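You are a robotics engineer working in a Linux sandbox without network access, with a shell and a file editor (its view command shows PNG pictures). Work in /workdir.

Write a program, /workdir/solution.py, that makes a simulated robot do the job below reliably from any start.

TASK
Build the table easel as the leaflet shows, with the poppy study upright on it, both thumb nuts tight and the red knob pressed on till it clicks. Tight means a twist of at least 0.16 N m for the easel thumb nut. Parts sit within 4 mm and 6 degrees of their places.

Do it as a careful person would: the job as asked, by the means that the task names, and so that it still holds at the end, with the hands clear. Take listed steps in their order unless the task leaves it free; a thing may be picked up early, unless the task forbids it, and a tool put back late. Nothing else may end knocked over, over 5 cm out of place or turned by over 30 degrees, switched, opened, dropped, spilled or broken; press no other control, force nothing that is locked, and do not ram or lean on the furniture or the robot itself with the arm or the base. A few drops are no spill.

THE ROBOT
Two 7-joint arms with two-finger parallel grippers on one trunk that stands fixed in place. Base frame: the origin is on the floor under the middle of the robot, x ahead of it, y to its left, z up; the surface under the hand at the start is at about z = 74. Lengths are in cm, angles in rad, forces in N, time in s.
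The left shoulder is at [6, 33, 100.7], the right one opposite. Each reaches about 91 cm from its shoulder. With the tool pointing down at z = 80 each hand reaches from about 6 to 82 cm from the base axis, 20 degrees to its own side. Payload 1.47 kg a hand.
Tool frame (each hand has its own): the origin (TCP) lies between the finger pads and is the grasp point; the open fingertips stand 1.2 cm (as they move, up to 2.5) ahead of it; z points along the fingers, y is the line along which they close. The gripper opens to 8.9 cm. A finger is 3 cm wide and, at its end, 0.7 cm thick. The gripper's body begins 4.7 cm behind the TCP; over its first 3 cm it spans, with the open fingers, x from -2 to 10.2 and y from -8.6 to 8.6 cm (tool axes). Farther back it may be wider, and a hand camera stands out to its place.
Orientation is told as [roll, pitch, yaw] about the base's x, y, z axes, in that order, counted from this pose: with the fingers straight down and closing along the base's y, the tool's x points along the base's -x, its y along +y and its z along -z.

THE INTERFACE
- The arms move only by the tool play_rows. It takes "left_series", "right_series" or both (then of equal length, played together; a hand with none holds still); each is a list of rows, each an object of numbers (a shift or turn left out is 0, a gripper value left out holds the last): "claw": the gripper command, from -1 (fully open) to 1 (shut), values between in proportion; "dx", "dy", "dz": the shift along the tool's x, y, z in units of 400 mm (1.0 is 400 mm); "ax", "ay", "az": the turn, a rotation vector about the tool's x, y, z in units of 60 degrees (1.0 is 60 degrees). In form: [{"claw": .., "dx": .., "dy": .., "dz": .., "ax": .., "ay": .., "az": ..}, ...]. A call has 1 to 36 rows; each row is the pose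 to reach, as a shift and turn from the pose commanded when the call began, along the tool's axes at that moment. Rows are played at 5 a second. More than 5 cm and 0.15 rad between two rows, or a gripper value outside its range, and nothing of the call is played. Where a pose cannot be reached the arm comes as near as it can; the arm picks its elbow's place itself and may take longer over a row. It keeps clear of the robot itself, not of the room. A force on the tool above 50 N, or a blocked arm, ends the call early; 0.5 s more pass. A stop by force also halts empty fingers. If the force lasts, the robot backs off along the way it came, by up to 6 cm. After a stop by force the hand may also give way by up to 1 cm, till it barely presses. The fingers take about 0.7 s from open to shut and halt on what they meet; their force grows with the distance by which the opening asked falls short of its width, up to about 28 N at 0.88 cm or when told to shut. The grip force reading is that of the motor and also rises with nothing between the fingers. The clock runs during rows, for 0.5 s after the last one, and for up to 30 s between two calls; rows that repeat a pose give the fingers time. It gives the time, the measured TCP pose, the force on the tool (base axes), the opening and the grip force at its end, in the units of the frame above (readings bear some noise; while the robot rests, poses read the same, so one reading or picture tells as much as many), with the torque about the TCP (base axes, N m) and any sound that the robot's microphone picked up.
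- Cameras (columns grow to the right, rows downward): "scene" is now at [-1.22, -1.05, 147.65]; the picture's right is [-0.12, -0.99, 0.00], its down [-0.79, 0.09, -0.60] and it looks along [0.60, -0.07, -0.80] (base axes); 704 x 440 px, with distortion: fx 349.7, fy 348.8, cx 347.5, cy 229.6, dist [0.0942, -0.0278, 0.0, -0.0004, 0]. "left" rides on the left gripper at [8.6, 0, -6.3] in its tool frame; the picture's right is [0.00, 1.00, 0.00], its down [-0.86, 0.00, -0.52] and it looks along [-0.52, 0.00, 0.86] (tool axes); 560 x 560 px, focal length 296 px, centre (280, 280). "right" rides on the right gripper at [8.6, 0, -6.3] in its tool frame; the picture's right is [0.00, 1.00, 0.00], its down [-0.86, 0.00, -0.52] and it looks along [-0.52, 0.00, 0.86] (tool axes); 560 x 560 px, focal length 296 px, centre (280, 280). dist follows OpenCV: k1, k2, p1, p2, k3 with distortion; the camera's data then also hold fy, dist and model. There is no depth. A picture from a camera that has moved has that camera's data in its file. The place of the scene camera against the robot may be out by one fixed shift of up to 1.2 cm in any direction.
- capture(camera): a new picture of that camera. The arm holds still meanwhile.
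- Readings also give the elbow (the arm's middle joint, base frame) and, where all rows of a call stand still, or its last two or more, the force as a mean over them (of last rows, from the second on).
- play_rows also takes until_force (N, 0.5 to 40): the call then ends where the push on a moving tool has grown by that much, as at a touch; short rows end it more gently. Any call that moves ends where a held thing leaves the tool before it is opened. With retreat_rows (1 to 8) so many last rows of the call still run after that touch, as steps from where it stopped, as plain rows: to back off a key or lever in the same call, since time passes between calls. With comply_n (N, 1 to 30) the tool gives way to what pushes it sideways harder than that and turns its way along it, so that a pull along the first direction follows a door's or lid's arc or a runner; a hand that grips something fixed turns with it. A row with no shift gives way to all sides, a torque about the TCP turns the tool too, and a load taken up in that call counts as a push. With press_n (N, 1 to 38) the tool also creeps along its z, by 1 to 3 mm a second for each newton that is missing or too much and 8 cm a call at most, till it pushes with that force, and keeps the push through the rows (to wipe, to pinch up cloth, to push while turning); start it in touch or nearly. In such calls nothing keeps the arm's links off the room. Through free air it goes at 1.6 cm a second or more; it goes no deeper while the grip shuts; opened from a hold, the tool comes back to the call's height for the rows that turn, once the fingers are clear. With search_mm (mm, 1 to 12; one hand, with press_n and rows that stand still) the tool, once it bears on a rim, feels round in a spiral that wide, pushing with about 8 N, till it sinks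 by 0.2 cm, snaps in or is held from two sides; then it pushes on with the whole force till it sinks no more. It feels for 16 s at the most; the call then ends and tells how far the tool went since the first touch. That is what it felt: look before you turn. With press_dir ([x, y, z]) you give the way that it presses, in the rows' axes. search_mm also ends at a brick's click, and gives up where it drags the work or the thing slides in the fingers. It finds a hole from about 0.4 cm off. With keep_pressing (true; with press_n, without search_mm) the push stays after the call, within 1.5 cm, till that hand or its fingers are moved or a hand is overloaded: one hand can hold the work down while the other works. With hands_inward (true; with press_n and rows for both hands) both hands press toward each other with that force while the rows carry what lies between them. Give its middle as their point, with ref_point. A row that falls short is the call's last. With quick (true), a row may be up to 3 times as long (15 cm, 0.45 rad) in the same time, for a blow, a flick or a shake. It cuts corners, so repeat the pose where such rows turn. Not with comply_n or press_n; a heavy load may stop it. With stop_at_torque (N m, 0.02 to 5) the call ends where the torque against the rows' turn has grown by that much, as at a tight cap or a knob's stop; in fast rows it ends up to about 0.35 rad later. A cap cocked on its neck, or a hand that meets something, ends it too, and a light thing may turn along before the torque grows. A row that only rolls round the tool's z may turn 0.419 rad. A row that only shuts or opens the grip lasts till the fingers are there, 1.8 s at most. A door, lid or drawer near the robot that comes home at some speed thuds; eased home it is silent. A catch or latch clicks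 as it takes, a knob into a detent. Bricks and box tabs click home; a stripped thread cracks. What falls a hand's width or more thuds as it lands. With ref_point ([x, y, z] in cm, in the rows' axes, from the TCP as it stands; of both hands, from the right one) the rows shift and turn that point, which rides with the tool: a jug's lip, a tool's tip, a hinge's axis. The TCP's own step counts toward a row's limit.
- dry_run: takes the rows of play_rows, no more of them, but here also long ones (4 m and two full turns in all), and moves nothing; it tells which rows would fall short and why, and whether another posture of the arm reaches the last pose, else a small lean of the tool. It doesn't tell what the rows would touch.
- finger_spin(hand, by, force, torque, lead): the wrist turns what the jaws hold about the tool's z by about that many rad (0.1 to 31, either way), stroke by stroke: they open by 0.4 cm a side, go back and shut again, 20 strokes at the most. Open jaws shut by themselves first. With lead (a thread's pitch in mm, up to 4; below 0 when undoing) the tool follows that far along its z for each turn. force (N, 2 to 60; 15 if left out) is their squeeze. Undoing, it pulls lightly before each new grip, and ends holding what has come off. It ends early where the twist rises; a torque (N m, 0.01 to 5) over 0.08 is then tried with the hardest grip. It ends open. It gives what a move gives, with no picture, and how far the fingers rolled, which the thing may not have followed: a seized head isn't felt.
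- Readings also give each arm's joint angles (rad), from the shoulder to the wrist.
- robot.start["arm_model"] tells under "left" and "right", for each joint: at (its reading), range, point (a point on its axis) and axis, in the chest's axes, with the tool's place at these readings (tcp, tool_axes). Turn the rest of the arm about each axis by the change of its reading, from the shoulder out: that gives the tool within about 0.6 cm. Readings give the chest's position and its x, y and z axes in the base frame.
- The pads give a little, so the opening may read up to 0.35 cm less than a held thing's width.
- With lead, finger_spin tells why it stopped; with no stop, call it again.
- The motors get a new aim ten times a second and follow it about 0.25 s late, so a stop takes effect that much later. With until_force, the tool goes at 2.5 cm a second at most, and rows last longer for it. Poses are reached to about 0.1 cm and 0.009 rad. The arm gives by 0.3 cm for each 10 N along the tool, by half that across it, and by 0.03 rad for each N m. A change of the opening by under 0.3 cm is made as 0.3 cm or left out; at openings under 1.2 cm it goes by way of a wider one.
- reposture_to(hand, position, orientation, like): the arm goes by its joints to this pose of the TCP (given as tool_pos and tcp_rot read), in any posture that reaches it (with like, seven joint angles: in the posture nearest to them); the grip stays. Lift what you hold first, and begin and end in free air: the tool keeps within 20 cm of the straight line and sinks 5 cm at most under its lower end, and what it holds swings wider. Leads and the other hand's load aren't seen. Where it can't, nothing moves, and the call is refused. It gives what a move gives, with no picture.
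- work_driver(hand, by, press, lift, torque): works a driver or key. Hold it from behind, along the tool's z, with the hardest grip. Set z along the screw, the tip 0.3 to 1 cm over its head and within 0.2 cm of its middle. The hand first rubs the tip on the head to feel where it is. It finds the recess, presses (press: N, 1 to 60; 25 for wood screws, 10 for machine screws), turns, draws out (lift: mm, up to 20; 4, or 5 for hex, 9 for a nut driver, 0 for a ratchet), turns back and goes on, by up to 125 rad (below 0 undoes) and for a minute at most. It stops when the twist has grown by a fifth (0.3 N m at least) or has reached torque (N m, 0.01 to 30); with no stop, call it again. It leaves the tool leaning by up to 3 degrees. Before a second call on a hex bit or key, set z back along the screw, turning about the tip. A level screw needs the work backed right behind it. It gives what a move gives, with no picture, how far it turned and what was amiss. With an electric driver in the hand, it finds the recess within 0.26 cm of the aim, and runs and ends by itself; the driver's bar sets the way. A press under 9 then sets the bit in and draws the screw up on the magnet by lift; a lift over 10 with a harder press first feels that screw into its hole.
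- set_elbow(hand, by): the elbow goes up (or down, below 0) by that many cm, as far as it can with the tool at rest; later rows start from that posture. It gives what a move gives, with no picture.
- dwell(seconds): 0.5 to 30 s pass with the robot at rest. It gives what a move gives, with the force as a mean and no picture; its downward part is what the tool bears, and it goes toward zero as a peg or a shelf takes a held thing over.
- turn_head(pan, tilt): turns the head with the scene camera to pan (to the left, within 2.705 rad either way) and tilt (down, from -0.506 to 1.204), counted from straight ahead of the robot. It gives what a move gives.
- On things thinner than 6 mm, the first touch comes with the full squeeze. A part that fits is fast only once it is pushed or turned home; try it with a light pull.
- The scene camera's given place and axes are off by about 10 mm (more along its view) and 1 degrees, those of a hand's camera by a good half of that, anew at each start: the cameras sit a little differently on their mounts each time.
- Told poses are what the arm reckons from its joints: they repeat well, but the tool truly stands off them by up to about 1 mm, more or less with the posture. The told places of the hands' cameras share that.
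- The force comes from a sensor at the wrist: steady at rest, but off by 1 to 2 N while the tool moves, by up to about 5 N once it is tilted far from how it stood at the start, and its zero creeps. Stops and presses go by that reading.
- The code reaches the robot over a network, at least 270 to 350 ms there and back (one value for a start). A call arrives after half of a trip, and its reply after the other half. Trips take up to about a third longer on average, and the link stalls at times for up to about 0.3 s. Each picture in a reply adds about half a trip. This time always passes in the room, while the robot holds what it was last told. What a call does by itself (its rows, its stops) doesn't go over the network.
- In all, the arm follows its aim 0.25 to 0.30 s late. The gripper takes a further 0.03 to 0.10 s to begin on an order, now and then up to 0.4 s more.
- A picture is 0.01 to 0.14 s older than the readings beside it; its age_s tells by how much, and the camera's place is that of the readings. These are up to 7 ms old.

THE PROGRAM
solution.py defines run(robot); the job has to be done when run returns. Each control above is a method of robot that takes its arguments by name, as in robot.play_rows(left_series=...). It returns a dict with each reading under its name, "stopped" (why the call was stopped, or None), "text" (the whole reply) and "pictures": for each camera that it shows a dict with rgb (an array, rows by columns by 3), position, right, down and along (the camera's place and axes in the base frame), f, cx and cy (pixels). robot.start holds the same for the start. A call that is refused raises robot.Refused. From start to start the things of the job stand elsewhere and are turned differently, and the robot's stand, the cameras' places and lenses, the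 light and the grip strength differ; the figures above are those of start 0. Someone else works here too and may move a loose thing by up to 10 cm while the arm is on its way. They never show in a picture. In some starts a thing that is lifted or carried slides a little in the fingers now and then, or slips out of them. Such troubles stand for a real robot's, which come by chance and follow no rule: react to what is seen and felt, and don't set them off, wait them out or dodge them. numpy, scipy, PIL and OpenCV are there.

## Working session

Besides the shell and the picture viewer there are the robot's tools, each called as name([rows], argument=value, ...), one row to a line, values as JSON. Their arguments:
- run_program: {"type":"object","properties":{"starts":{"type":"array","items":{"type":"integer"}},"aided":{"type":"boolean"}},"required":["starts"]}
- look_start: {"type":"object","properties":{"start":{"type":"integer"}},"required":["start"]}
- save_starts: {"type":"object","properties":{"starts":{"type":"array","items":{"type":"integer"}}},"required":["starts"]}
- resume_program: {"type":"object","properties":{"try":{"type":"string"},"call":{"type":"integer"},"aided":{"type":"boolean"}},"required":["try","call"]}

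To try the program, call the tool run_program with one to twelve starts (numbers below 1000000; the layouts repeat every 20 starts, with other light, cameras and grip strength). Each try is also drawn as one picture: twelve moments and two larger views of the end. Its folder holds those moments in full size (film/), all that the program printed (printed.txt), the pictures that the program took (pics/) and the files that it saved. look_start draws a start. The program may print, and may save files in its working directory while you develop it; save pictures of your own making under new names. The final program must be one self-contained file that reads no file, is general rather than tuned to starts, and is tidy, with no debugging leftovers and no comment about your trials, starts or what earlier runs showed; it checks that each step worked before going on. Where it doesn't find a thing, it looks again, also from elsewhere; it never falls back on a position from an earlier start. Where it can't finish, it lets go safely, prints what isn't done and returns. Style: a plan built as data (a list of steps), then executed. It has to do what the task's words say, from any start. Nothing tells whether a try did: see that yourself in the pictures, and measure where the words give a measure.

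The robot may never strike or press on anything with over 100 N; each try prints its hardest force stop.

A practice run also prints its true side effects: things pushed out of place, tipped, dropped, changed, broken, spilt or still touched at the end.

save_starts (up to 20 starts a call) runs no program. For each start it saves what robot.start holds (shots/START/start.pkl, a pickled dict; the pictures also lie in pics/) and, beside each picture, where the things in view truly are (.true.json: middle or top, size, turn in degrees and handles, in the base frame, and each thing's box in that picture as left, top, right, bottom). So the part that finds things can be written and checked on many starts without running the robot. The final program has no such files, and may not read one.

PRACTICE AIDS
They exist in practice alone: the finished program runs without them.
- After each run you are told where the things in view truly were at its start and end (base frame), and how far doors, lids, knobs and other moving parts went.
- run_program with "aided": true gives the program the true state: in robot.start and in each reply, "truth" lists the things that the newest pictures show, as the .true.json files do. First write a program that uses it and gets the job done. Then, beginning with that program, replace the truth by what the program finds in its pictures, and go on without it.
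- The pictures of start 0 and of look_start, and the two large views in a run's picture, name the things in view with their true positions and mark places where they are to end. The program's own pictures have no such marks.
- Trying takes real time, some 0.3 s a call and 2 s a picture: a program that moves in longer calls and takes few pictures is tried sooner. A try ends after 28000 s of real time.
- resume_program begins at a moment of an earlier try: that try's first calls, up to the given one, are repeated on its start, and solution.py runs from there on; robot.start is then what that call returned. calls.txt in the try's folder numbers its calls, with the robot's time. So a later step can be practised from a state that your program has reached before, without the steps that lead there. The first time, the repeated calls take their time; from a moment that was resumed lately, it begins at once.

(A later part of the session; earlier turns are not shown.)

View /workdir/runs/031_start138/film.png

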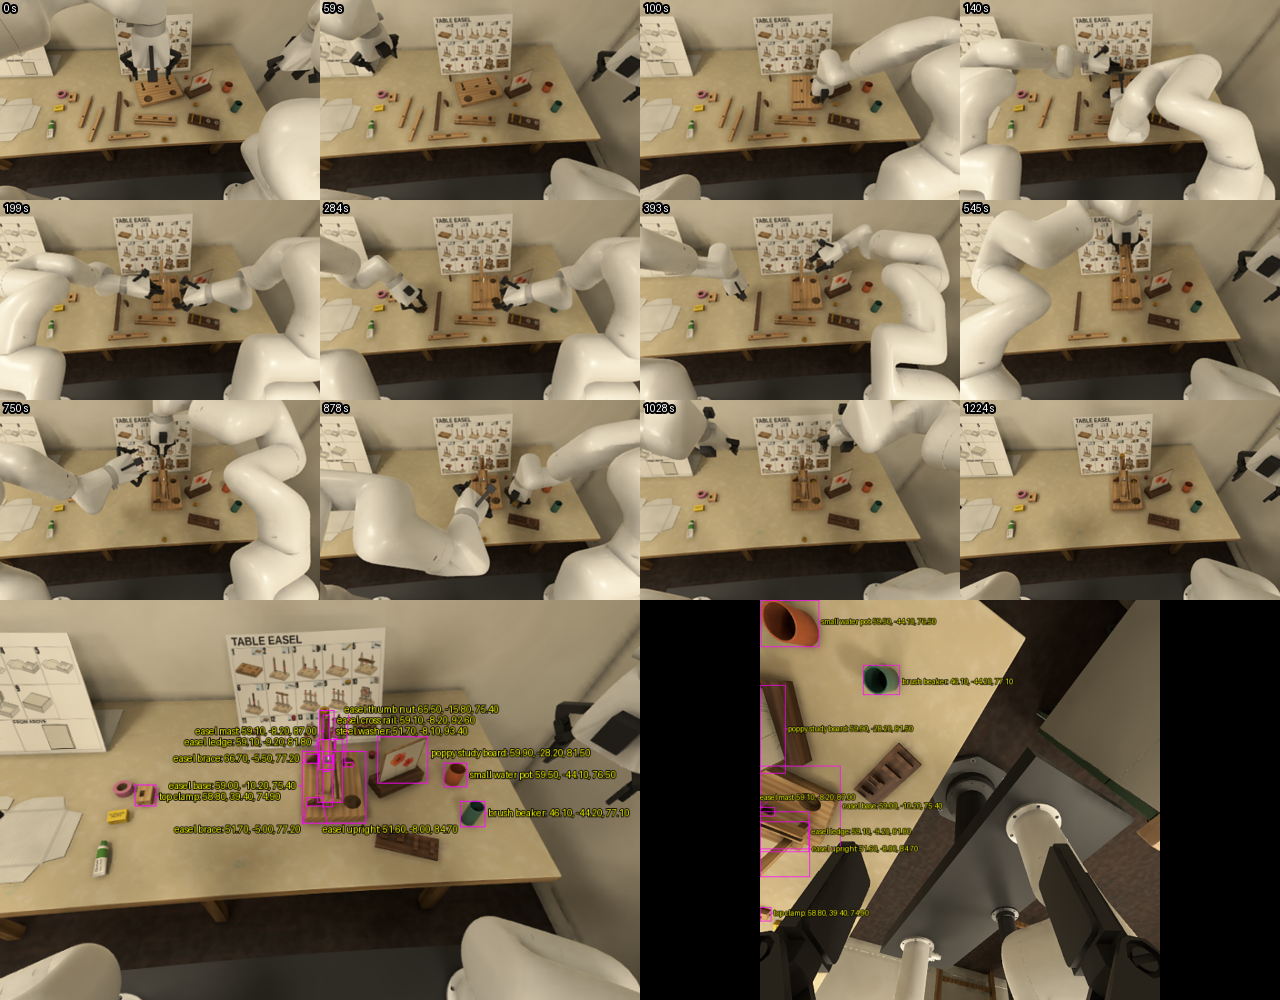

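```bash
cd /workdir; cat seq.py; cat eps.py | head -40; sed -n 505,550p runs/031_start138/calls.txt | tr '\n' ';'; ls runs/031_start138/pics | tail -70 | tr '\n' ' '
```

```text
from dev import *
def seq(run,lo,hi,n=10,size=196):
    fs=[f for f in sorted(glob.glob(f'runs/028_start{run}/pics/*.png')) if lo<=int(os.path.basename(f)[:3])<=hi]
    if len(fs)>n: fs=fs[:n-3]+fs[-3:]
    ims=[(255*(cv2.resize(cv2.imread(f),(size,size),interpolation=cv2.INTER_AREA)/255.)**.75).astype(np.uint8) for f in fs]
    lab=[f'{run} '+os.path.basename(f)[:5] for f in fs]
    while len(ims)<n: ims.append(np.zeros((size,size,3),np.uint8)); lab.append('')
    return ims,lab
I=[];L=[]
for a in sys.argv[1:]:
    i,l=seq(*map(int,a.split(':'))); I+=i; L+=l
tile(I,'v/s.png',2000,L)
"""hold episodes of a run, from the finger silhouettes in the hand pictures"""
from dev import *
def wide(im):
    # wide-open fingers cover these two patches and leave the middle free
    g=im.astype(float); dark=(g.max(2)<95)&((g.max(2)-g.min(2))<24)
    a=dark[372:400,112:138].mean()+dark[372:400,422:448].mean()
    b=min(dark[455:480,165:200].mean(),dark[455:480,360:395].mean())
    return a>1.2 and b<0.6
def episodes(run):
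    out=[];cur={}
    for f in sorted(glob.glob(f'runs/{run}/pics/*.png'),key=lambda g:int(os.path.basename(g).split('_')[0])):
        n,side=os.path.basename(f)[:-4].split('_')
        if side=='scene': continue
        if wide(cv2.imread(f)): cur.pop(side,None)
        else:
            if side not in cur: cur[side]=[]; out.append(cur[side])
            cur[side].append(f)
    return out
if __name__=='__main__':
    ims=[];lab=[]
    for run in sys.argv[1:]:
        E=episodes(run); print(run,len(E),[len(e) for e in E])
        ims.append(np.zeros((130,130,3),np.uint8)); lab.append(run[-3:])
        for e in E:
            f=e[min(1,len(e)-1)]
            im=cv2.resize(cv2.imread(f)[230:490,150:410],(130,130),interpolation=cv2.INTER_AREA)
            ims.append((255*(im/255.)**.7).astype(np.uint8)); lab.append(os.path.basename(e[0]).split('_')[0]+os.path.basename(e[0]).split('_')[1][0]+' x%d'%len(e))
    tile(ims,'v/s.png',2000,lab)
505 867.8 s capture;506 868.4 s capture;507 871.0 s reposture_to;508 872.6 s reposture_to;509 873.0 s capture;510 875.5 s play_rows;511 878.4 s play_rows;512 878.7 s capture;513 880.2 s play_rows;514 881.9 s play_rows;515 882.3 s capture;516 884.4 s reposture_to;517 887.0 s reposture_to;518 889.5 s reposture_to;519 891.4 s reposture_to;520 891.8 s capture;521 892.3 s capture;522 894.8 s play_rows;523 895.2 s capture;524 895.7 s capture;525 898.7 s play_rows;526 916.4 s finger_spin;527 917.9 s play_rows;528 919.2 s play_rows;529 920.7 s play_rows;530 921.0 s capture;531 921.6 s capture;532 924.6 s reposture_to;533 926.0 s reposture_to;534 926.3 s capture;535 929.3 s reposture_to;536 931.6 s reposture_to;537 932.0 s capture;538 932.9 s capture;539 933.5 s capture;540 934.1 s capture;541 934.7 s capture;542 937.4 s reposture_to;543 939.6 s reposture_to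;544 940.0 s capture;545 942.8 s reposture_to;546 945.7 s reposture_to;547 946.1 s capture;548 951.0 s reposture_to;549 951.4 s capture;550 956.2 s reposture_to;576_left.json 576_left.png 582_left.json 582_left.png 583_right.json 583_right.png 587_right.json 587_right.png 590_left.json 590_left.png 591_left.json 591_left.png 592_right.json 592_right.png 593_left.json 593_left.png 594_right.json 594_right.png 597_right.json 597_right.png 600_right.json 600_right.png 602_right.json 602_right.png 604_left.json 604_left.png 607_left.json 607_left.png 609_left.json 609_left.png 612_right.json 612_right.png 614_right.json 614_right.png 616_right.json 616_right.png 618_left.json 618_left.png 620_left.json 620_left.png 622_left.json 622_left.png 624_right.json 624_right.png 626_right.json 626_right.png 628_right.json 628_right.png 629_left.json 629_left.png 631_right.json 631_right.png 634_right.json 634_right.png 637_right.json 637_right.png 640_right.json 640_right.png 645_right.json 645_right.png 646_left.json 646_left.png 648_right.json 648_right.png 649_left.json 649_left.png 661_left.json 661_left.png 662_right.json 662_right.png 
```

```bash
cd /workdir; wc -l src/*.py; cat src/j_*.py
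```

```text
   196 src/a_math.py
   141 src/b_shapes.py
    30 src/c_hand.py
   289 src/d_vision.py
   236 src/e_arm.py
   332 src/f_parts.py
   471 src/g_scene.py
   267 src/h_motion.py
   368 src/i_handle.py
   693 src/j_build.py
  3023 total
# ---------------------------------------------------------------------------- the plan

@dataclass(eq=False)
class Step:
    """One step of the leaflet.

    seat: the part's pose on the base. approach: where it comes from, in the base's axes.
    gates: the holes or posts that it meets on the way, each as a list of (point on the part,
    name of an earlier step, point on that step's part). finish: the Builder method that brings it
    home through the last gate. way: its direction of travel, in its own axes. beyond: how far past
    its seat it is pushed to make sure that it bears; below 0 it is let go that much short of it.
    peek: a place beside the first gate from which the part hides nothing. otherwise: another way
    to the same end.
    """
    name: str
    kind: str
    seat: np.ndarray = None
    approach: tuple = ()
    gates: tuple = ()
    finish: str = "push_home"
    way: tuple = (0, 0, -1)
    beyond: float = 0.4
    peek: tuple = ()
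    otherwise: object = None


FOOT = 0.8           # height of the feet of everything that stands in the base
THREAD_PITCH = 1.0   # mm
NUT_TORQUE = 0.22    # N m, with a margin over the 0.16 that counts as tight
NUT_TRAVEL = 28      # rad; a nut that stops sooner than that is not yet down
HOPELESS = 50        # the cost of a step that no hand can do
O = (0, 0, 0)
SIDES = (("right", 7.5), ("left", -7.5))


def pin_step(side, x, face, otherwise=None):
    """A pin that goes into an upright from the front (face -1) or from the back (face 1)."""
    return Step(f"{side} pin", "pin", shift(x, 2, FOOT + 5.6) @ HALF_TURN[face > 0],
                (0, 6.4 * face, 0), [[((0, 2.6, 0), f"{side} upright", (0, 0.8 * face, 5.63))]],
                way=(0, 1, 0), beyond=-0.07 * face, otherwise=otherwise)


PLAN = [
    Step("base", "base"),
    *(Step(f"{side} upright", "upright", shift(x, 2, FOOT), (0, 0, 5.2),
           [[(O, "base", (x, 2, 2.8))]]) for side, x in SIDES),
    *(Step(f"{side} brace", "brace", shift(x, 4.825, FOOT), (0, 1.8, 5),
           [[((0, 0.225, 0), "base", (x, 5.05, 2.8))]]) for side, x in SIDES),
    *(pin_step(side, x, -1, pin_step(side, x, 1)) for side, x in SIDES),
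    Step("ledge", "ledge", shift(0, 1.05, FOOT + 6), (0, 0, 16),
         [[((x, 0.95, 0), f"{side} upright", (0, 0, 17.3)) for side, x in SIDES]],
         beyond=-1.5, peek=(0, -3.5, 3.6)),
    Step("mast", "mast", shift(0, 2, FOOT), (0, 0, 10.7),
         [[(O, "ledge", (0, 0.95, 1.4))], [(O, "base", (0, 2, 2.8))]]),
    Step("cross rail", "rail", shift(0, 2, FOOT + 17.3), (0, 0, 9.3),
         [[(O, "mast", (0, 0, 23.6))],
          [((x, 0, 0), f"{side} upright", (0, 0, 19.7)) for side, x in SIDES]], peek=(0, -3, 2)),
    *(Step(f"{side} washer", "washer", shift(x, 2, FOOT + 18.5), (0, 0, 4),
           [[(O, f"{side} upright", (0, 0, 19.7))]], beyond=-0.45) for side, x in SIDES),
    *(Step(f"{side} thumb nut", "nut", shift(x, 2, FOOT + 18.8), (0, 0, 4),
           [[(O, f"{side} upright", (0, 0, 19.7))]], "screw_down") for side, x in SIDES),
    Step("poppy study", "study", shift(0, -0.62, FOOT + 7.42) @ turn(X, -0.08), (0, -2, 4),
         [[(O, "ledge", (0, -1.65, 2.2))]]),
    Step("top clamp", "clamp", shift(0, 1.5, FOOT + 20.5), (0, 0, 6.2),
         [[((0, 0.5, 0.6), "mast", (0, 0, 23.6))]]),
    Step("red knob", "knob", shift(0, 2, FOOT + 23.6), (0, 0, 3.6),
         [[(O, "mast", (0, 0, 24.4))]], "click_on"),
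    Step("water pot", "pot", shift(-7, -5, FOOT), (0, -1, 5), [[(O, "base", (-7, -5, 2.8))]]),
    Step("brush beaker", "beaker", shift(7, -5, FOOT), (0, -1, 5), [[(O, "base", (7, -5, 2.8))]]),
]


# ---------------------------------------------------------------------------- building

class Thrust:
    """A held part on its way through a gate. Depths count from the gate's mouth."""
    STANDOFF = -0.45
    INSIDE = 0.35

    def __init__(self, arm, at_gate, way):
        self.arm, self.at_gate, self.way = arm, at_gate, way

    def depth(self, tool=None):
        return ((self.arm.tool if tool is None else tool) - self.at_gate)[:3, 3] @ self.way

    def past(self, depth):
        return self.depth() > depth or self.arm.clicked

    def at(self, depth, line):
        """The tool's pose at a depth, on the line through another pose."""
        return pose((depth - self.depth(line)) * self.way) @ line

    def push(self, depth, force, step=0.1, line=None):
        """Goes on to a depth, on its own line or another, unless the push grows by force."""
        line = self.arm.aim if line is None else line
        goals = self.at(self.depth(), line), self.at(depth, line)
        self.arm.move(*goals, step=step, until_force=force)
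        LOG("pushed", round(self.depth(), 2), "of", round(depth, 2))
        return self.depth()

    def probe(self, depth, enough, force, radii, line, step=0.1):
        """Backs off and pushes again, on lines round the given one, till it gets deep enough."""
        side = unit(np.cross(self.way, (1, 2, 3)))
        for radius in radii:
            for angle in np.linspace(0, 2 * PI, int(45 * radius) + 1, endpoint=False):
                if self.past(enough):
                    return
                self.arm.move(self.at(self.depth() - 0.3, self.arm.aim))
                aside = pose(radius * moved(turn(self.way, angle), side))
                self.push(depth, force, step, aside @ line)

    def enter(self, rubbing):
        """Gets the part in. If the rim stops it, it rubs or hops round till it finds the hole."""
        if 0.1 < self.push(0.6, 3, line=self.at_gate) < 0.5:
            self.push(0.7, 4)
        if not rubbing:
            self.probe(0.6, self.INSIDE, 3, (0.12, 0.24), self.at_gate)
        elif not self.past(self.INSIDE):
            self.arm.press(self.way, 8, search_mm=3)
            LOG("felt", self.arm.tool[:3, 3] - self.at_gate[:3, 3])
        return self.past(self.INSIDE)

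    def slide(self, depth, enough, force, step=0.1):
        """Pushes on to a depth. A part that binds too soon is pushed harder if the table backs
        that, and then eased this way and that."""
        if not self.past(depth - 0.05):
            self.push(depth, force, step)
        if not self.past(enough):
            self.push(depth, force * (1 + abs(self.way[2])), step)
        self.probe(depth, enough, force, [0.08], self.arm.aim, step)
        return self.past(enough - 0.3)


class Builder(Handler):
    """Carries out the steps of the plan."""
    WORK_ROOM = Boxes.of(((-16, -20, 0), (16, 14, 9)))

    def __init__(self, robot):
        super().__init__(robot, Scene())
        self.built = {}
        self.site = None
        self.unchecked = None    # the step and part last let go, and whether it was felt to be home
        self.scene.base.seat = SAME

    # ---- the base is turned side-on to the robot, so that one hand has each of its faces

    def base_tracks(self, goals):
        """Ways for the base to the goals, as rows of (x, y, yaw), each with a cost."""
        T = self.scene.base.T
        start, share = np.r_[T[:2, 3], yaw_of(T)], np.linspace(0, 1, 9)[1:, None]
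        detours = [(0, 5, 0), (0, -5, 0), *itertools.product((-8, -4), (-4, 0, 4), (0, 0.3))]
        for goal in goals:
            vias = [(start + goal) / 2, *start + np.multiply(detours, (1, 1, goal[2] - start[2]))]
            for k, via in enumerate(vias):
                length = np.linalg.norm((via - start)[:2]) + np.linalg.norm((goal - via)[:2])
                yield (0.05 * length + 0.3 * (k > 0),
                       np.vstack([start + share * (via - start), via + share * (goal - via)]))

    def best_tracks(self, goals):
        """For each goal the way that disturbs the fewest parts and no fixture, and its cost."""
        scene, base = self.scene, self.scene.base
        costs, tracks = map(np.array, zip(*self.base_tracks(goals)))
        swept = base.shape.hull.at(flat(*tracks.reshape(-1, 3).T))
        for thing in scene.known([base] + scene.riders()):
            boxes = thing.shape.body.at(thing.T)
            now = base.shape.hull.at(base.T).clearance(boxes)[0]
            gaps = swept.clearance(boxes, 2).reshape(len(tracks), -1)
            costs += (gaps.min(1) < min(1.0, now - 0.2)) * (3 if thing in scene.movable() else 100)
        overhang = scene.near_edge - (swept.middle - swept.extent())[:, 0].reshape(len(tracks), -1)
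        costs += 100 * (overhang[:, -1] > -0.5)
        by_goal = costs.reshape(len(goals), -1)
        best = by_goal.argmin(1) + np.arange(len(goals)) * by_goal.shape[1]
        return tracks[best], costs[best]

    def stages(self, base):
        """The steps that remain, each with what is then in the way if the base has this pose:
        the fixtures and the easel so far."""
        scene, easel = self.scene, self.scene.base.shape.hull.at(base)
        gone = scene.movable() + [scene.base]
        for step in PLAN[1:]:
            gone = gone + scene.every(step.kind)
            if step.name not in self.built:
                yield step, scene.boxes(gone) + easel
            easel += KINDS[step.kind].shape.hull.at(base @ step.seat)

    def rehearse(self, site):
        """How awkward the remaining steps would be with the base at a site, or a little beyond."""
        base = shift(1.2) @ flat(*site)
        costs = [self.easiest(step, base, boxes)[0] for step, boxes in self.stages(base)]
        LOG("rehearsed", site, round(sum(costs), 1), np.round(costs, 1))
        return sum(costs)

    def make_room(self):
        """Moves the parts that would be much harder to take up with the easel beside them."""
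        def effort(thing, boxes):
            parts = thing.T @ np.array(thing.kind.turns)
            found = self.stances(self.wishes(thing.kind), parts, thing.exit, boxes)
            return found[0].cost if found else HOPELESS

        stages = [(step.kind, boxes) for step, boxes in self.stages(self.scene.base.T)]
        for thing in self.scene.movable():
            now, then = stages[0][1], dict(stages)[thing.kind.name]
            if (thing.shape.hull.at(thing.T).touch(self.work_room)
                    and effort(thing, then) > effort(thing, now) + 2.5):
                LOG("making room", thing.kind.name)
                self.shift_thing(thing, self.work_room)

    def choose_site(self):
        """A place for the base at which the hands can do every step."""
        sites = np.array(list(itertools.product(np.arange(44, 60, 2.5), np.arange(-16, 9, 3.0),
                                                (-0.3, -0.15, 0, 0.15, 0.3))))
        costs = self.best_tracks(sites)[1]
        promise, tried = costs + (((sites - (51, -6, 0)) / (6, 7, 0.25)) ** 2).sum(1), []
        while promise.min() < 100 and len(tried) < 14:
            k = promise.argmin()
            tried.append((costs[k] + self.rehearse(sites[k]), k))
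            if len(tried) >= 4 and min(tried)[0] < HOPELESS:
                break
            promise += 4 * np.exp(-(((sites - sites[k]) / (3, 3.5, 0.18)) ** 2).sum(1))
        if not tried:
            raise Trouble("there is no room to turn the base")
        return sites[min(tried)[1]]

    def drag(self, track):
        """Drags the base along as much of the track as one grip allows."""
        base, options = self.scene.base, []
        obstacles = self.scene.room() + self.scene.boxes([base])
        for stance in self.picks(base, self.wishes(base.kind)):
            if stance.sweep().touch(self.scene.easel(), 0.4):
                continue
            linkage, tools = stance.arm.linkage, track @ stance.grip.T
            hand = hand_boxes(stance.grip.width + 2 * stance.grip.play)
            gaps = hand.gaps(tools, obstacles)
            q, count = linkage.follow(stance.q[None], stance.T[None])[0], 0
            for tool, room in zip(tools, gaps):
                q, reached = linkage.follow(q, tool[None], 5)
                if (not reached[0] or room < 0.4 or linkage.strain(q)[0][0] > 2
                        or linkage.links(q).touch(obstacles, 1.5)):
                    break
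                count += 1
            options.append((stance.cost - 5 * count / len(track), count, stance))
        _, count, stance = min([o for o in options if o[1]] or [(0, 0, None)], key=lambda o: o[0])
        if not count:
            raise Trouble("no hand can get at the base")
        arm = stance.arm
        swept = hand_boxes(WIDE_OPEN).at(track[:count] @ stance.grip.T)
        if self.other(arm).boxes().touch(swept.grown(12)):
            self.retire(self.other(arm), swept.grown(6))
        if self.grasp(base, stance):
            LOG("drag", count, "of", len(track))
            try:
                lifted = [pose(0.12 * Z) @ T @ inv(base.local) for T in track[:count]]
                arm.play(arm.path(pose(0.12 * Z) @ arm.aim, *lifted, step=1.8)
                         + [pose(-0.12 * Z) @ lifted[-1]])
            finally:
                T = arm.tool @ inv(stance.grip.T)
                base.set(flat(*T[:2, 3], yaw_of(T)))
                self.let_go(arm)
            arm.move(pose(base.LIFT / 2) @ arm.aim)
            self.spread(arm)
            if not self.scene.confirms(self.look(arm), base):
                self.relocate(base, base.T[:3, 3])

    def draw_back(self, thing):
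        """Drags the base away from a part that it hems in, and moves the part to a free place."""
        scene, base = self.scene, self.scene.base
        start = np.r_[base.T[:2, 3], yaw_of(base.T)]
        goals = [start + far * np.array([np.cos(angle), np.sin(angle), 0])
                 for far in (4, 7, 10) for angle in np.arange(8) * PI / 4]
        wishes = list(itertools.product(self.arms, thing.kind.grips + thing.makeshifts))
        parts = thing.T @ np.array(thing.kind.turns)
        built = base.shape.hull + scene.easel().at(inv(base.T))
        for track, cost in sorted(zip(*self.best_tracks(goals)), key=lambda pair: pair[1]):
            things = scene.boxes([thing, base]) + built.grown(0.5).at(flat(*track[-1]))
            if cost < 100 and self.stances(wishes, parts, thing.exit, things):
                LOG("drawing back", track[-1] - start)
                self.clear(base.shape.hull.grown(0.75).at(flat(*track.T)), [thing])
                self.drag(flat(*track.T))
                return self.shift_thing(thing, self.work_room)

    def base_serves(self, step):
        """Whether the base is at its site, or near enough to it for a step."""
        scene, off = self.scene, np.array(gap(self.scene.base.T, flat(*self.site)))
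        return (off < (1.2, 0.08)).all() or (
            (off < (3, 0.2)).all() and step.seat is not None
            and self.easiest(step, scene.base.T, scene.boxes(scene.loose()))[0] < HOPELESS)

    def place_base(self, step):
        """Brings the base to its site, or back there if it has strayed."""
< truncated lines 301-401 >
...mean(0), axes)

    def hosts(self, gate):
        return list({self.built[name]: None for name in [n for _, n, _ in gate] + ["base"]})

    def blindness(self, tools, subjects, points, way):
        """How far, in cm, cameras on hands at these poses leave the part's place against its
        hosts in doubt, across its way. Subjects are (shape, pose), the part first."""
        fixed = Boxes.join(shape.core.at(T) for shape, T in subjects) + self.scene.boxes(
            [arm.load for arm in self.arms if arm.load], "core")
        hands = Boxes.join(hand_boxes(opening).at(tool)[:-3] for tool, opening in tools)
        total = np.tile(np.eye(3) / 0.3 ** 2, (len(points), 1, 1))
        for tool, _ in tools:
            camera = tool @ CAMERA
            eye, known = camera[:3, 3], np.tile(np.eye(3), (2, len(points), 1, 1))
            for k, (shape, T) in enumerate(subjects):
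                edge, tangents = shape.outline(moved(inv(T), eye), 0.03)
                edge, tangents = moved(T, edge), tangents @ T[:3, :3].T
                local = moved(inv(camera), edge)
                keep = abs(local[:, :2]).max(1) < 0.85 * local[:, 2]
                keep &= ~(fixed + hands).hide(edge, eye)
                pull = unit(np.cross(tangents, edge - eye))
                pull *= 500 / np.linalg.norm(local, axis=1, keepdims=True)
                near = keep / (1 + (np.linalg.norm(edge - points[:, None], axis=2) / 3.5) ** 2)
                known[min(k, 1)] += np.einsum("pn,ni,nj->pij", near, pull, pull)
            depth = 0.012 * (points - eye)
            total += np.linalg.inv(np.linalg.inv(known).sum(0) + depth[:, None] * depth[..., None])
        across = np.eye(3) - 0.9 * np.outer(way, way)
        return np.sqrt(np.einsum("ij,pji->p", across, np.linalg.inv(total)).max())

    def watch(self, step, gate, stance):
        """Brings the free hand's camera to where it best sees the part meet the gate."""
        arm, watcher = stance.arm, self.other(stance.arm)
        meeting = self.gate_pose(step, gate)
        way = meeting[:3, :3] @ step.way
        part = pose(Thrust.STANDOFF * way) @ meeting
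        holder = part @ arm.load.kind.turns[stance.tag] @ inv(arm.load.local)
        points = moved(meeting, [point for point, _, _ in gate])
        subjects = [(arm.load.shape, part)] + [(host.shape, host.T) for host in self.hosts(gate)]
        taken = stance.sweep() + arm.boxes() + arm.load.shape.hull.at(part)
        spread = np.ptp(points, axis=0).max()

        def flaw(tool):
            hands = (holder, arm.opening), (tool, WIDE_OPEN)
            return 40 * self.blindness(hands, subjects, points, way)

        if not self.take_viewpoint(watcher, points.mean(0), taken, flaw,
                                   reach=(14 + spread / 4, 24 + spread / 4)):
            self.retire(watcher, taken)

    def sight(self, step, gate, stance, earlier=()):
        """Measures the part against a gate. Gives the thrust that takes it through, how far it is
        off that line in cm and rad, and the sightings of the gate's hosts."""
        arm, own = stance.arm, [point for point, _, _ in gate]
        seen = self.check_load(arm, *self.hosts(gate), earlier=earlier)
        meeting = self.gate_pose(step, gate)
        part = arm.load.T @ inv(arm.load.kind.turns[stance.tag])
        thrust = Thrust(arm, meeting @ inv(part) @ arm.tool, meeting[:3, :3] @ step.way)
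        aside = np.linalg.norm(np.cross(moved(inv(meeting) @ part, own) - own, step.way), axis=1)
        LOG("line up", (moved(inv(meeting) @ part, own) - own).round(3).tolist(), to_twist(inv(meeting) @ part)[3:])
        return thrust, np.array([aside.max(), gap(meeting, part)[1]]), seen

    def line_up(self, step, gate, stance):
        """Brings the part to just before a gate and gives its thrust through that."""
        arm, earlier = stance.arm, []
        if step.peek and gate is step.gates[0]:
            part = arm.load.T @ inv(arm.load.kind.turns[stance.tag])
            goal = self.gate_pose(step, gate) @ pose(step.peek) @ inv(part) @ arm.tool
            arm.move(pose(max(goal[2, 3] - arm.aim[2, 3], 0) * Z) @ arm.aim, goal, step=2)
        for attempt in range(7):
            thrust, off, seen = self.sight(step, gate, stance, earlier)
            earlier = earlier or seen
            if ((off < np.array((0.11, 0.025)) * (1 + 0.19 * attempt)).all()
                    and abs(thrust.depth() - thrust.STANDOFF) < 0.3):
                return thrust
            if thrust.depth() > thrust.STANDOFF + 0.2:
                thrust.push(thrust.STANDOFF, 8, 0.5)
            thrust.push(thrust.STANDOFF, 6, 0.5, thrust.at_gate)
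        raise Trouble(f"the {step.kind} cannot be lined up")

    # ---- bringing it home by feel

    def enter(self, step, gate, stance):
        """Gets the part into a gate and gives its thrust. Rubbing suits the firm base; the other
        parts stand loose and would be dragged along by it. A level push that misses the hole only
        shoves the easel along, so it is checked by sight."""
        for attempt in range(3):
            self.watch(step, gate, stance)
            thrust = self.line_up(step, gate, stance)
            inside = thrust.enter(step.way[2] != 0 and (gate[0][1] == "base") != (attempt == 1))
            if inside and not step.way[2]:
                thrust.push(1.0, 4)
                thrust = self.sight(step, gate, stance)[0]
                inside = thrust.past(0.55)
            if inside:
                return thrust
            thrust.push(thrust.STANDOFF, 10, 0.3)
        raise Trouble(f"the {step.kind} does not go in")

    def push_home(self, step, stance):
        """Slides the part through its last gate to its seat."""
        point, name, host_point = step.gates[-1][0]
        travel = moved(step.seat, point) - moved(self.built[name].seat, host_point)
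        home = travel @ step.seat[:3, :3] @ step.way + min(step.beyond, 0)
        thrust = self.enter(step, step.gates[-1], stance)
        if not ((home < thrust.depth() + 0.9 or thrust.slide(home - 0.5, home - 0.7, 5, 0.35))
                and thrust.slide(home + max(step.beyond, 0), home - 0.25, 4)):
            raise Trouble(f"the {step.kind} is stuck on its way")
        LOG("left", home - thrust.depth())
        return True

    def screw_down(self, step, stance):
        """Sets the nut on its stud and turns it; tells whether it got tight."""
        arm = stance.arm
        self.watch(step, step.gates[-1], stance)
        thrust = self.line_up(step, step.gates[-1], stance)
        if thrust.push(0.8, 3, line=thrust.at_gate) > 0.68:
            raise Trouble("the nut does not meet its stud")
        swept = arm.hand().at([arm.tool @ turn(Z, k * PI / 8) for k in range(16)])
        if self.other(arm).boxes().touch(swept, 3):
            self.retire(self.other(arm), swept)
        turned = 0
        for _ in range(6):
            if not arm.command("finger_spin", hand=arm.side, by=31, lead=THREAD_PITCH,
                               torque=NUT_TORQUE):
                turned = np.inf    # no longer known
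                continue
            arm.aim, reason = arm.tool, arm.reply["stopped"] or ""
            turned += arm.reply.get("fingers rolled") or 0
            LOG("SPIN", arm.tool[:3, 3], arm.reply.get("fingers rolled"), arm.reply.get("strokes"), arm.reply.get("heard"))
            if "torque asked for" in reason and turned > NUT_TRAVEL:
                return True
            if "nothing" in reason:
                break
        return False

    def click_on(self, step, stance):
        """Presses the knob on, harder each time, till it is heard to click."""
        thrust = self.enter(step, step.gates[-1], stance)
        for force in (20, 30):
            if not stance.arm.clicked:
                thrust.push(2.2, force, 0.15)
                LOG("CLICK", stance.arm.tool[:3, 3], stance.arm.reply[stance.arm.side + "_contact_force"], stance.arm.reply.get("heard"))
        if not stance.arm.clicked:
            raise Trouble("the knob does not click")
        return True

    def put_in(self, step):
        """Fetches the step's part, brings it to its seat and lets go."""
        if step.otherwise:
            step = self.easiest(step, self.scene.base.T, self.scene.boxes(self.scene.loose()))[1]
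        stance = self.fetch(step)
        arm, thing = stance.arm, stance.arm.load
        LOG("seating", arm.side, round(stance.cost, 2), step.approach)
        self.travel(arm, stance.hover, stance.q, stance.sweep())
        arm.engaged = True
        try:
            for gate in step.gates[:-1]:
                self.enter(step, gate, stance).slide(1.2, 0.9, 4)
            finished = getattr(self, step.finish)(step, stance)
        except Trouble as trouble:
            LOG("TROUBLE in put_in", trouble)
            way = (self.scene.base.T @ step.seat)[:3, :3] @ step.way
            Thrust(arm, stance.hover, way).push(0, 15, 0.5)
            if self.still_holds(arm):
                raise
            finished = step.finish == "push_home"
        thing.set(step.seat, self.scene.base, step.seat)
        self.unchecked = step, thing, finished
        self.let_go(arm)
        self.spread(arm)

    def approve(self):
        """Counts the part that was last let go as built in, if it is seen to be. If not, it counts
        as loose: where it was seen or, if it was not seen, in an unknown place."""
        step, thing, finished = self.unchecked
        share, home = self.examine(step, thing)
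        self.unchecked = None
        if home and finished:
            thing.seat, self.built[step.name] = step.seat, thing
            return
        if home and step.finish == "screw_down":
            raise Impasse("the nut does not get tight")
        if share < 0.52:
            thing.guess, thing.carrier = None, None
        else:
            way = (self.scene.base.T @ step.seat)[:3, :3] @ step.way
            thing.set(thing.T, level=False)
            thing.exit = way * min(self.scene.base.T[:3, :3] @ step.approach @ way, -6)
        raise Trouble(f"the {step.kind} is not in its place")

    # ---- checking, and starting afresh

    def still_holds(self, arm):
        arm.play([arm.aim] * 3, 0)
        return arm.holds()

    def inspect(self, arm, thing):
        """A picture of a built-in part from a good place, if the arm can get to one."""
        base, middle = self.scene.base, moved(thing.T, thing.kind.middle)
        subjects = [(thing.shape, thing.T), (base.shape, base.T)]

        def flaw(tool):
            sight = unit((tool @ CAMERA)[:3, 3] - middle) @ thing.T[:3, :3]
            facing = max([sight @ normal for _, _, normal in thing.shape.marks], default=1)
            return (40 * self.blindness([(tool, WIDE_OPEN)], subjects, middle[None], 0 * Z)
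                    + 10 * (facing < 0.4))

        there = self.take_viewpoint(arm, middle, self.other(arm).boxes(), flaw)
        return self.look(arm) if there else []

    def check_base(self):
        """Finds the base anew unless both cameras' pictures agree with it; gives pictures."""
        base, views = self.scene.base, self.look(*self.arms)
        if not in_view(self.scene.sightings(base, views)) or self.scene.confirms(views, base):
            return views
        self.relocate(base, base.T[:3, 3])
        return self.look(*self.arms)

    def examine(self, step, thing):
        """Looks at a part that was let go at its seat. Gives the share of its edges that show, and
        whether it sits there. One that shows only faintly is taken to."""
        scene, views, helpers = self.scene, self.check_base(), list(self.arms)
        while True:
            seen = scene.measure(views, [thing, scene.base])[0]
            facing = scene.face(thing, views)
            share, home = support(seen), thing.kind.like(thing.local, step.seat, 0.3, 0.12)
            LOG("seated", step.name, to_twist(inv(step.seat) @ thing.local), "share", share, facing, home)
            if share > 0.75 and home and facing or not helpers:
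                break
            thing.guess.T = thing.guess.nominal
            views += self.inspect(helpers.pop(), thing)
        if share < 0.65:
            thing.guess.T, home = thing.guess.nominal, share > 0.52
        return share, home

    def recover(self, thorough):
        """Backs both hands off and finds out where things are after a mishap."""
        scene, near = self.scene, self.scene.base.T[:3, 3]
        for arm in self.arms:
            if arm.load and not self.still_holds(arm):
                near = arm.load.T[:3, 3]
                arm.load.guess, arm.load.carrier, arm.load = None, None, None
            arm.engaged = False
            self.withdraw(arm, 1.5)
            self.spread(arm)
        self.check_base()
        for thing in scene.things:
            if not thing.guess:
                self.relocate(thing, near)
        if thorough:
            scene.review(self.survey(), [])

    def loosen(self):
        """Gets out of a dead end: empties the hands and frees the parts that the easel hems in."""
        for arm in self.arms:
            self.unload(arm)
        for thing in self.scene.movable():
            if thing.misses["hemmed in"]:
                self.draw_back(thing)

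    def do(self, step):
        """Carries out a step, starting it afresh after a mishap."""
        reasons, dead_end = [], False
        while len(reasons) < 9:
            try:
                if reasons:
                    self.recover(thorough=reasons[-1] in reasons[:-1] or "astray" in reasons[-1])
                if dead_end:
                    self.loosen()
                if step.seat is None:
                    self.place_base(step)
                    self.make_room()
                    self.built[step.name] = self.scene.base
                    return
                if not self.unchecked:
                    self.place_base(step)
                    self.put_in(step)
                return self.approve()
            except Trouble as trouble:
                LOG("TROUBLE", trouble)
                dead_end = isinstance(trouble, NoWay) and str(trouble) in reasons
                reasons.append(str(trouble))
        raise Impasse(reasons[-1])

    def stand_down(self):
        """Sets down what the hands still hold and takes them clear of the work."""
        for action, arm in itertools.product((self.unload, self.retire), self.arms):
            arm.engaged = False
            with contextlib.suppress(Trouble):
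                action(arm)


def run(robot):
    builder = Builder(robot)
    try:
        builder.take_stock()
        for step in PLAN:
            builder.do(step)
    except (Trouble, Impasse, robot.Refused) as reason:
        print(f"Stopped: {reason}.")
    builder.stand_down()
    undone = [step.name for step in PLAN if step.name not in builder.built]
    print(f"Not done: {', '.join(undone)}." if undone else "The easel is built.")
```

```bash
cd /workdir; ls runs/031_start138/pics | grep png | awk -F_ '$1>=535' | tr '\n' ' '; cat > v/show138.py <<'E'
import sys; sys.path.insert(0,'/workdir')
from dev import *
fs=[f for f in sorted(glob.glob('runs/031_start138/pics/*.png')) if int(os.path.basename(f)[:3])>=int(sys.argv[1]) and int(os.path.basename(f)[:3])<=int(sys.argv[2])]
ims=[(255*(cv2.resize(cv2.imread(f),(330,330),interpolation=cv2.INTER_AREA)/255.)**.75).astype(np.uint8) for f in fs]
tile(ims,'v/s.png',2000,[os.path.basename(f)[:-4] for f in fs])
E
python3 v/show138.py 545 604; sed -n 480,550p runs/031_start138/calls.txt | tr '\n' ';'
```

```text
535_right.png 543_right.png 544_left.png 546_right.png 547_left.png 549_right.png 550_left.png 556_left.png 557_right.png 560_right.png 564_right.png 567_right.png 572_right.png 573_left.png 575_right.png 576_left.png 582_left.png 583_right.png 587_right.png 590_left.png 591_left.png 592_right.png 593_left.png 594_right.png 597_right.png 600_right.png 602_right.png 604_left.png 607_left.png 609_left.png 612_right.png 614_right.png 616_right.png 618_left.png 620_left.png 622_left.png 624_right.png 626_right.png 628_right.png 629_left.png 631_right.png 634_right.png 637_right.png 640_right.png 645_right.png 646_left.png 648_right.png 649_left.png 661_left.png 662_right.png 480 830.0 s play_rows;481 830.4 s capture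;482 831.9 s play_rows;483 833.6 s play_rows;484 833.9 s capture;485 836.7 s reposture_to;486 839.1 s reposture_to;487 841.5 s reposture_to;488 843.2 s reposture_to;489 846.1 s reposture_to;490 848.3 s reposture_to;491 850.5 s reposture_to;492 850.9 s capture;493 851.4 s capture;494 854.0 s play_rows;495 854.4 s capture;496 854.9 s capture;497 857.3 s play_rows;498 857.6 s capture;499 858.2 s capture;500 862.0 s play_rows;501 863.4 s play_rows;502 864.7 s play_rows;503 866.0 s play_rows;504 867.5 s play_rows;505 867.8 s capture;506 868.4 s capture;507 871.0 s reposture_to;508 872.6 s reposture_to;509 873.0 s capture;510 875.5 s play_rows;511 878.4 s play_rows;512 878.7 s capture;513 880.2 s play_rows;514 881.9 s play_rows;515 882.3 s capture;516 884.4 s reposture_to;517 887.0 s reposture_to;518 889.5 s reposture_to;519 891.4 s reposture_to;520 891.8 s capture;521 892.3 s capture;522 894.8 s play_rows;523 895.2 s capture;524 895.7 s capture;525 898.7 s play_rows;526 916.4 s finger_spin;527 917.9 s play_rows;528 919.2 s play_rows;529 920.7 s play_rows;530 921.0 s capture;531 921.6 s capture;532 924.6 s reposture_to;533 926.0 s reposture_to;534 926.3 s capture;535 929.3 s reposture_to;536 931.6 s reposture_to;537 932.0 s capture;538 932.9 s capture;539 933.5 s capture;540 934.1 s capture;541 934.7 s capture;542 937.4 s reposture_to;543 939.6 s reposture_to;544 940.0 s capture;545 942.8 s reposture_to;546 945.7 s reposture_to;547 946.1 s capture;548 951.0 s reposture_to;549 951.4 s capture;550 956.2 s reposture_to;
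```

View /workdir/v/s.png

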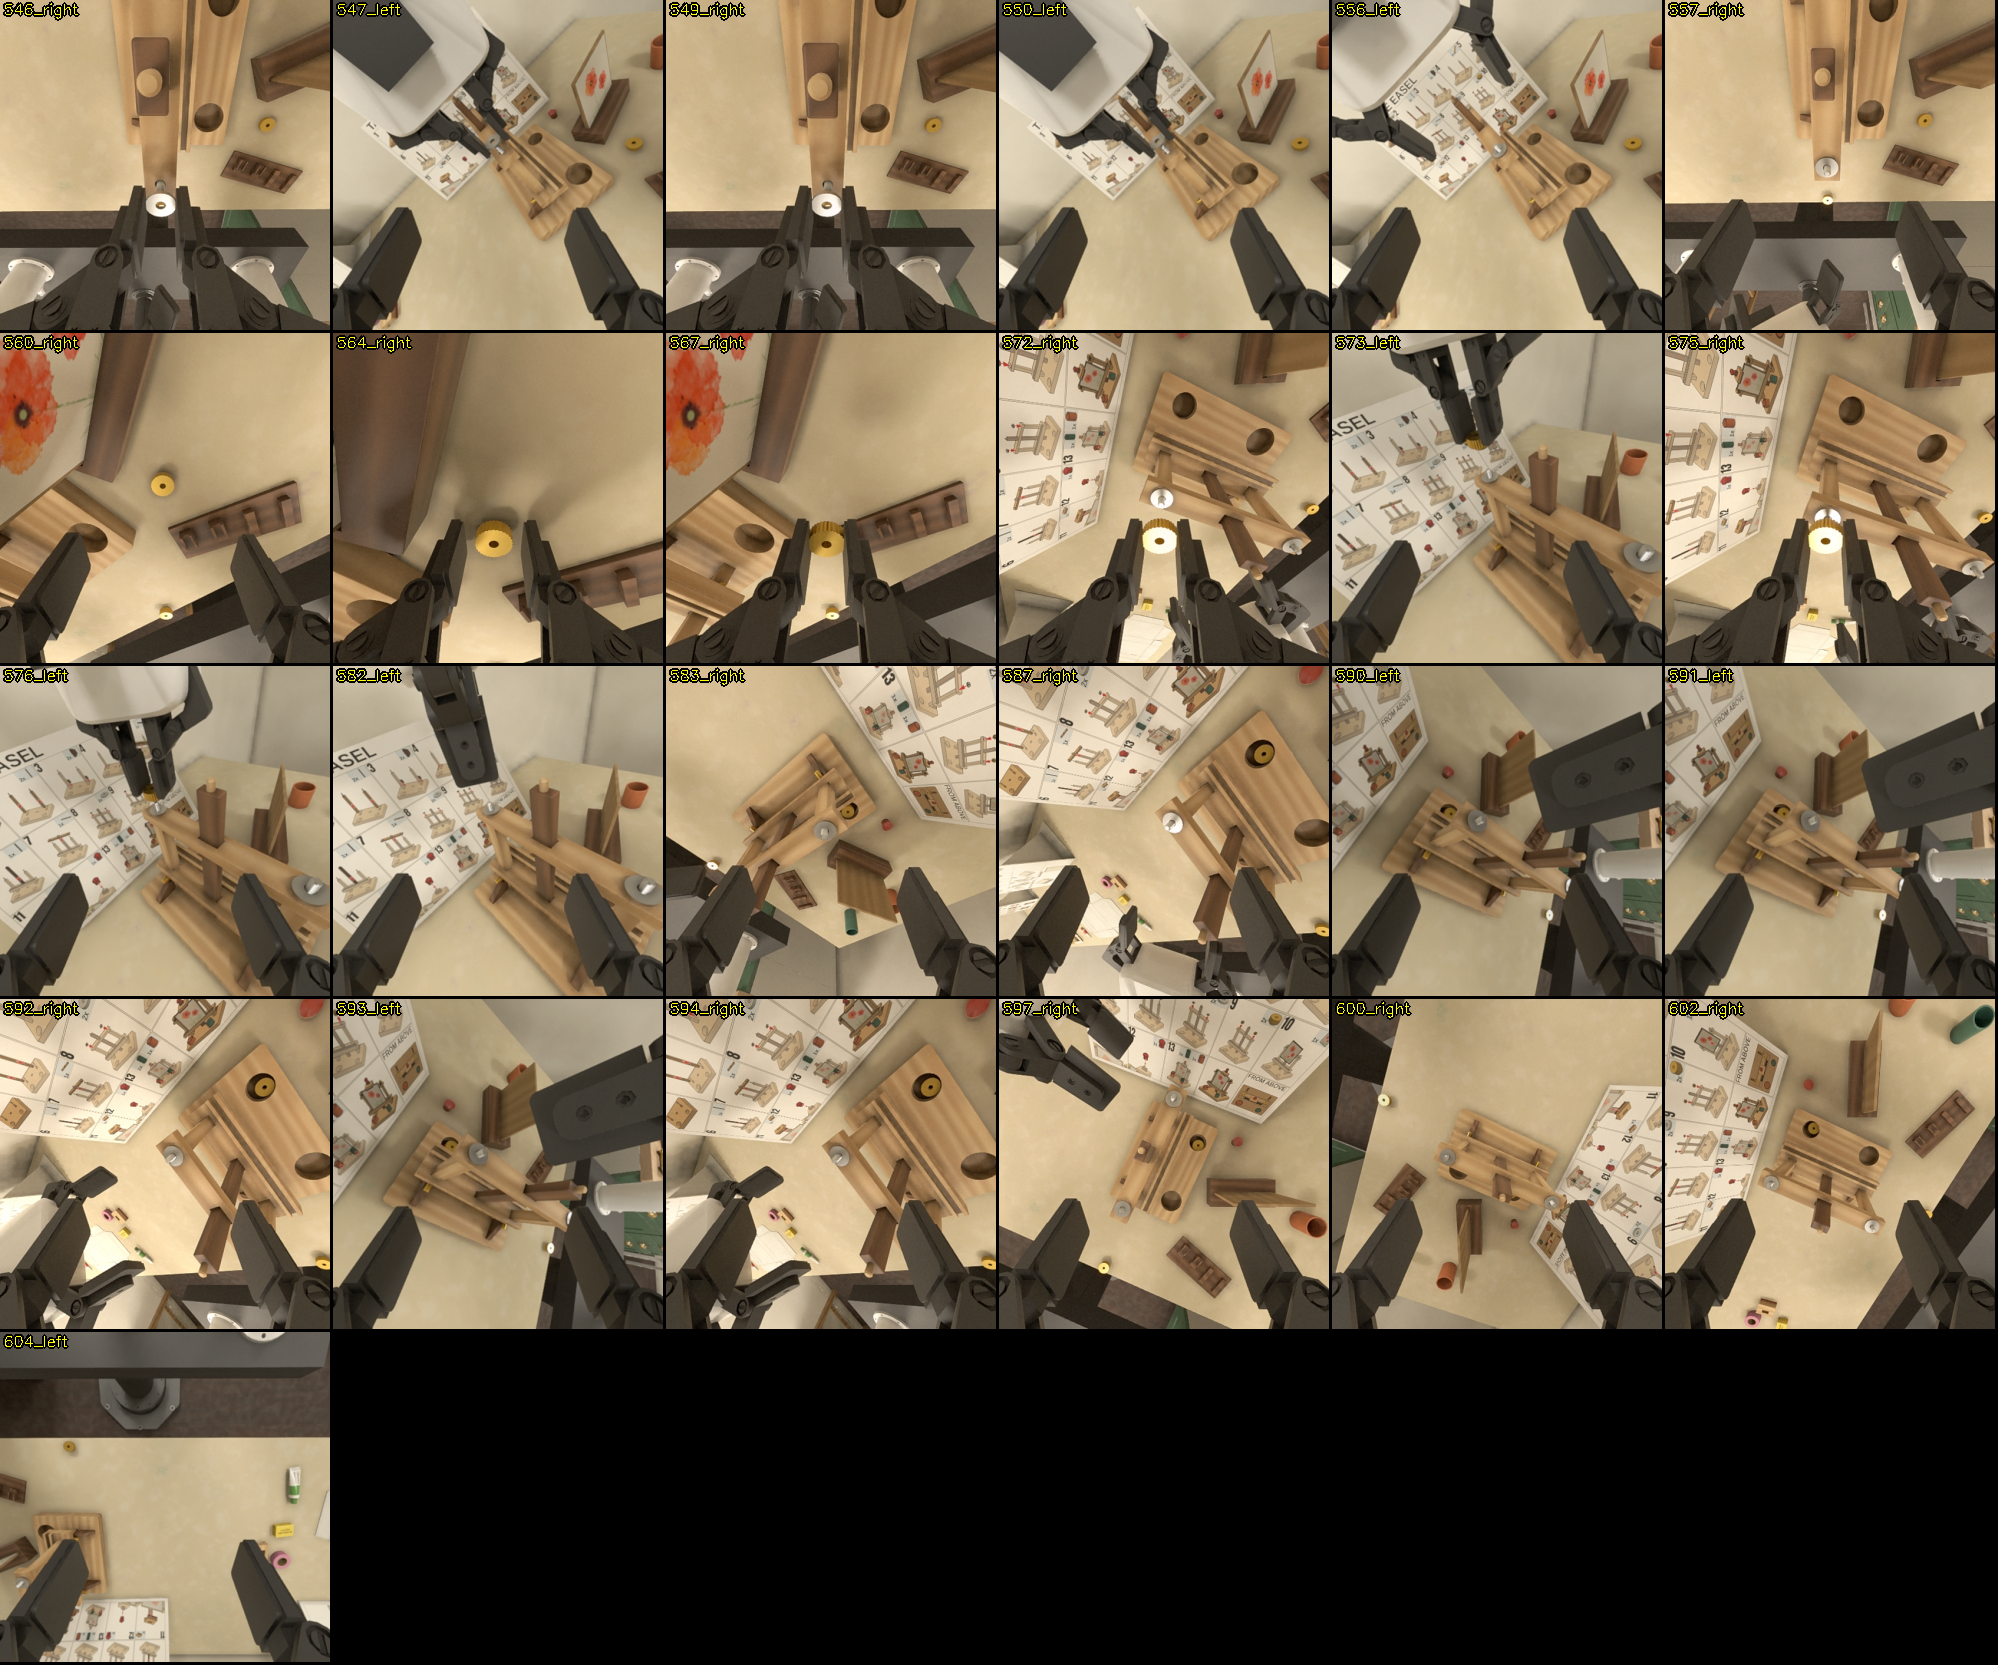

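```bash
cd /workdir; cat > v/show138b.py <<'E'
import sys; sys.path.insert(0,'/workdir')
from dev import *
names=sys.argv[1:]
ims=[(255*(cv2.imread(f'runs/031_start138/pics/{n}.png')/255.)**.8).astype(np.uint8) for n in names]
tile(ims,'v/s.png',2260,names)
E
python3 v/show138b.py 575_right 576_left 582_left 637_right 640_right 645_right 646_left 648_right 649_left 661_left 662_right; ls runs/031_start138; cat runs/031_start138/pics/648_right.json
```

```text
calls.txt
film
film.png
pics
printed.txt
solution.py
{"position": [70.09, -0.34, 103.93], "right": [0.919, -0.3944, 0.0038], "down": [-0.3395, -0.7861, 0.5166], "along": [-0.2008, -0.476, -0.8562], "f": 296.3, "cx": 280.0, "cy": 280.0, "age_s": 0.023}
```

View /workdir/v/s.png

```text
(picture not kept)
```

```bash
cd /workdir; for r in runs/027_* runs/028_* runs/031_*; do echo -n "$(basename $r): "; awk '{t=$2; if($4=="finger_spin") printf "%s(%.0f) ", $1, t-p; p=t}' $r/calls.txt; echo; done; grep -h "SPIN" -B2 runs/02[0-6]*/printed.txt | grep -v "^--" | cut -c1-260 | tail -40; grep -rh -o "finger_spin.*" runs/*/printed.txt | cut -c1-300 | sed 's/[0-9.]\+/N/g' | sort | uniq -c | sort -rn | head -20
```

```text
027_start112: 466(62) 467(76) 493(60) 494(69) 495(23) 
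027_start113: 415(63) 416(78) 441(60) 442(70) 443(24) 
027_start114: 488(62) 489(60) 490(22) 512(71) 513(78) 
027_start115: 476(62) 477(69) 478(20) 502(62) 503(60) 504(33) 
027_start116: 609(60) 610(68) 611(22) 638(19) 684(70) 685(75) 
027_start117: 393(70) 394(70) 395(20) 419(59) 420(70) 421(25) 
027_start118: 425(62) 426(62) 427(34) 
027_start119: 397(61) 398(77) 424(69) 425(77) 
027_start120: 593(62) 594(76) 623(61) 624(69) 625(20) 
027_start121: 441(69) 442(59) 443(24) 469(61) 470(77) 
027_start122: 449(62) 450(76) 475(60) 476(70) 477(22) 
027_start123: 467(63) 468(76) 492(60) 493(70) 494(24) 
028_start118: 513(62) 514(60) 515(23) 547(61) 548(60) 549(34) 
028_start124: 483(60) 484(59) 485(35) 509(60) 510(70) 511(24) 
028_start125: 514(59) 515(68) 516(24) 543(59) 544(68) 545(23) 
028_start126: 480(69) 481(78) 523(60) 524(60) 525(44) 
028_start127: 463(61) 464(69) 465(20) 494(62) 495(60) 496(24) 
028_start128: 406(62) 407(77) 430(60) 431(60) 432(34) 
028_start129: 469(61) 470(68) 471(22) 496(59) 497(68) 498(24) 
028_start130: 431(62) 432(71) 433(21) 483(65) 484(61) 485(24) 
028_start131: 420(65) 421(77) 446(62) 447(61) 448(44) 
028_start132: 503(60) 504(68) 505(23) 533(60) 534(70) 535(23) 
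028_start133: 439(62) 440(76) 470(60) 471(69) 472(25) 
028_start134: 479(62) 480(70) 481(20) 519(60) 520(70) 521(31) 
031_start135: 470(62) 471(69) 472(22) 496(60) 497(70) 498(24) 
031_start136: 556(61) 557(70) 558(20) 620(64) 621(60) 622(24) 
031_start137: 420(61) 421(69) 422(20) 449(61) 450(61) 451(35) 
031_start138: 526(18) 599(62) 600(86) 
031_start139: 404(61) 405(77) 432(69) 433(78) 
031_start140: 489(62) 490(77) 513(60) 514(60) 515(35) 
031_start141: 539(61) 540(70) 541(22) 569(61) 570(60) 571(34) 
031_start142: 467(60) 468(60) 469(32) 493(61) 494(70) 495(22) 
031_start143: 434(62) 435(78) 459(59) 460(69) 461(22) 
031_start144: 462(69) 463(78) 506(61) 507(70) 508(22) 
031_start145: 487(59) 488(68) 489(22) 518(62) 519(59) 520(23) 
031_start146: 477(65) 478(60) 479(22) 502(63) 503(75) 
```

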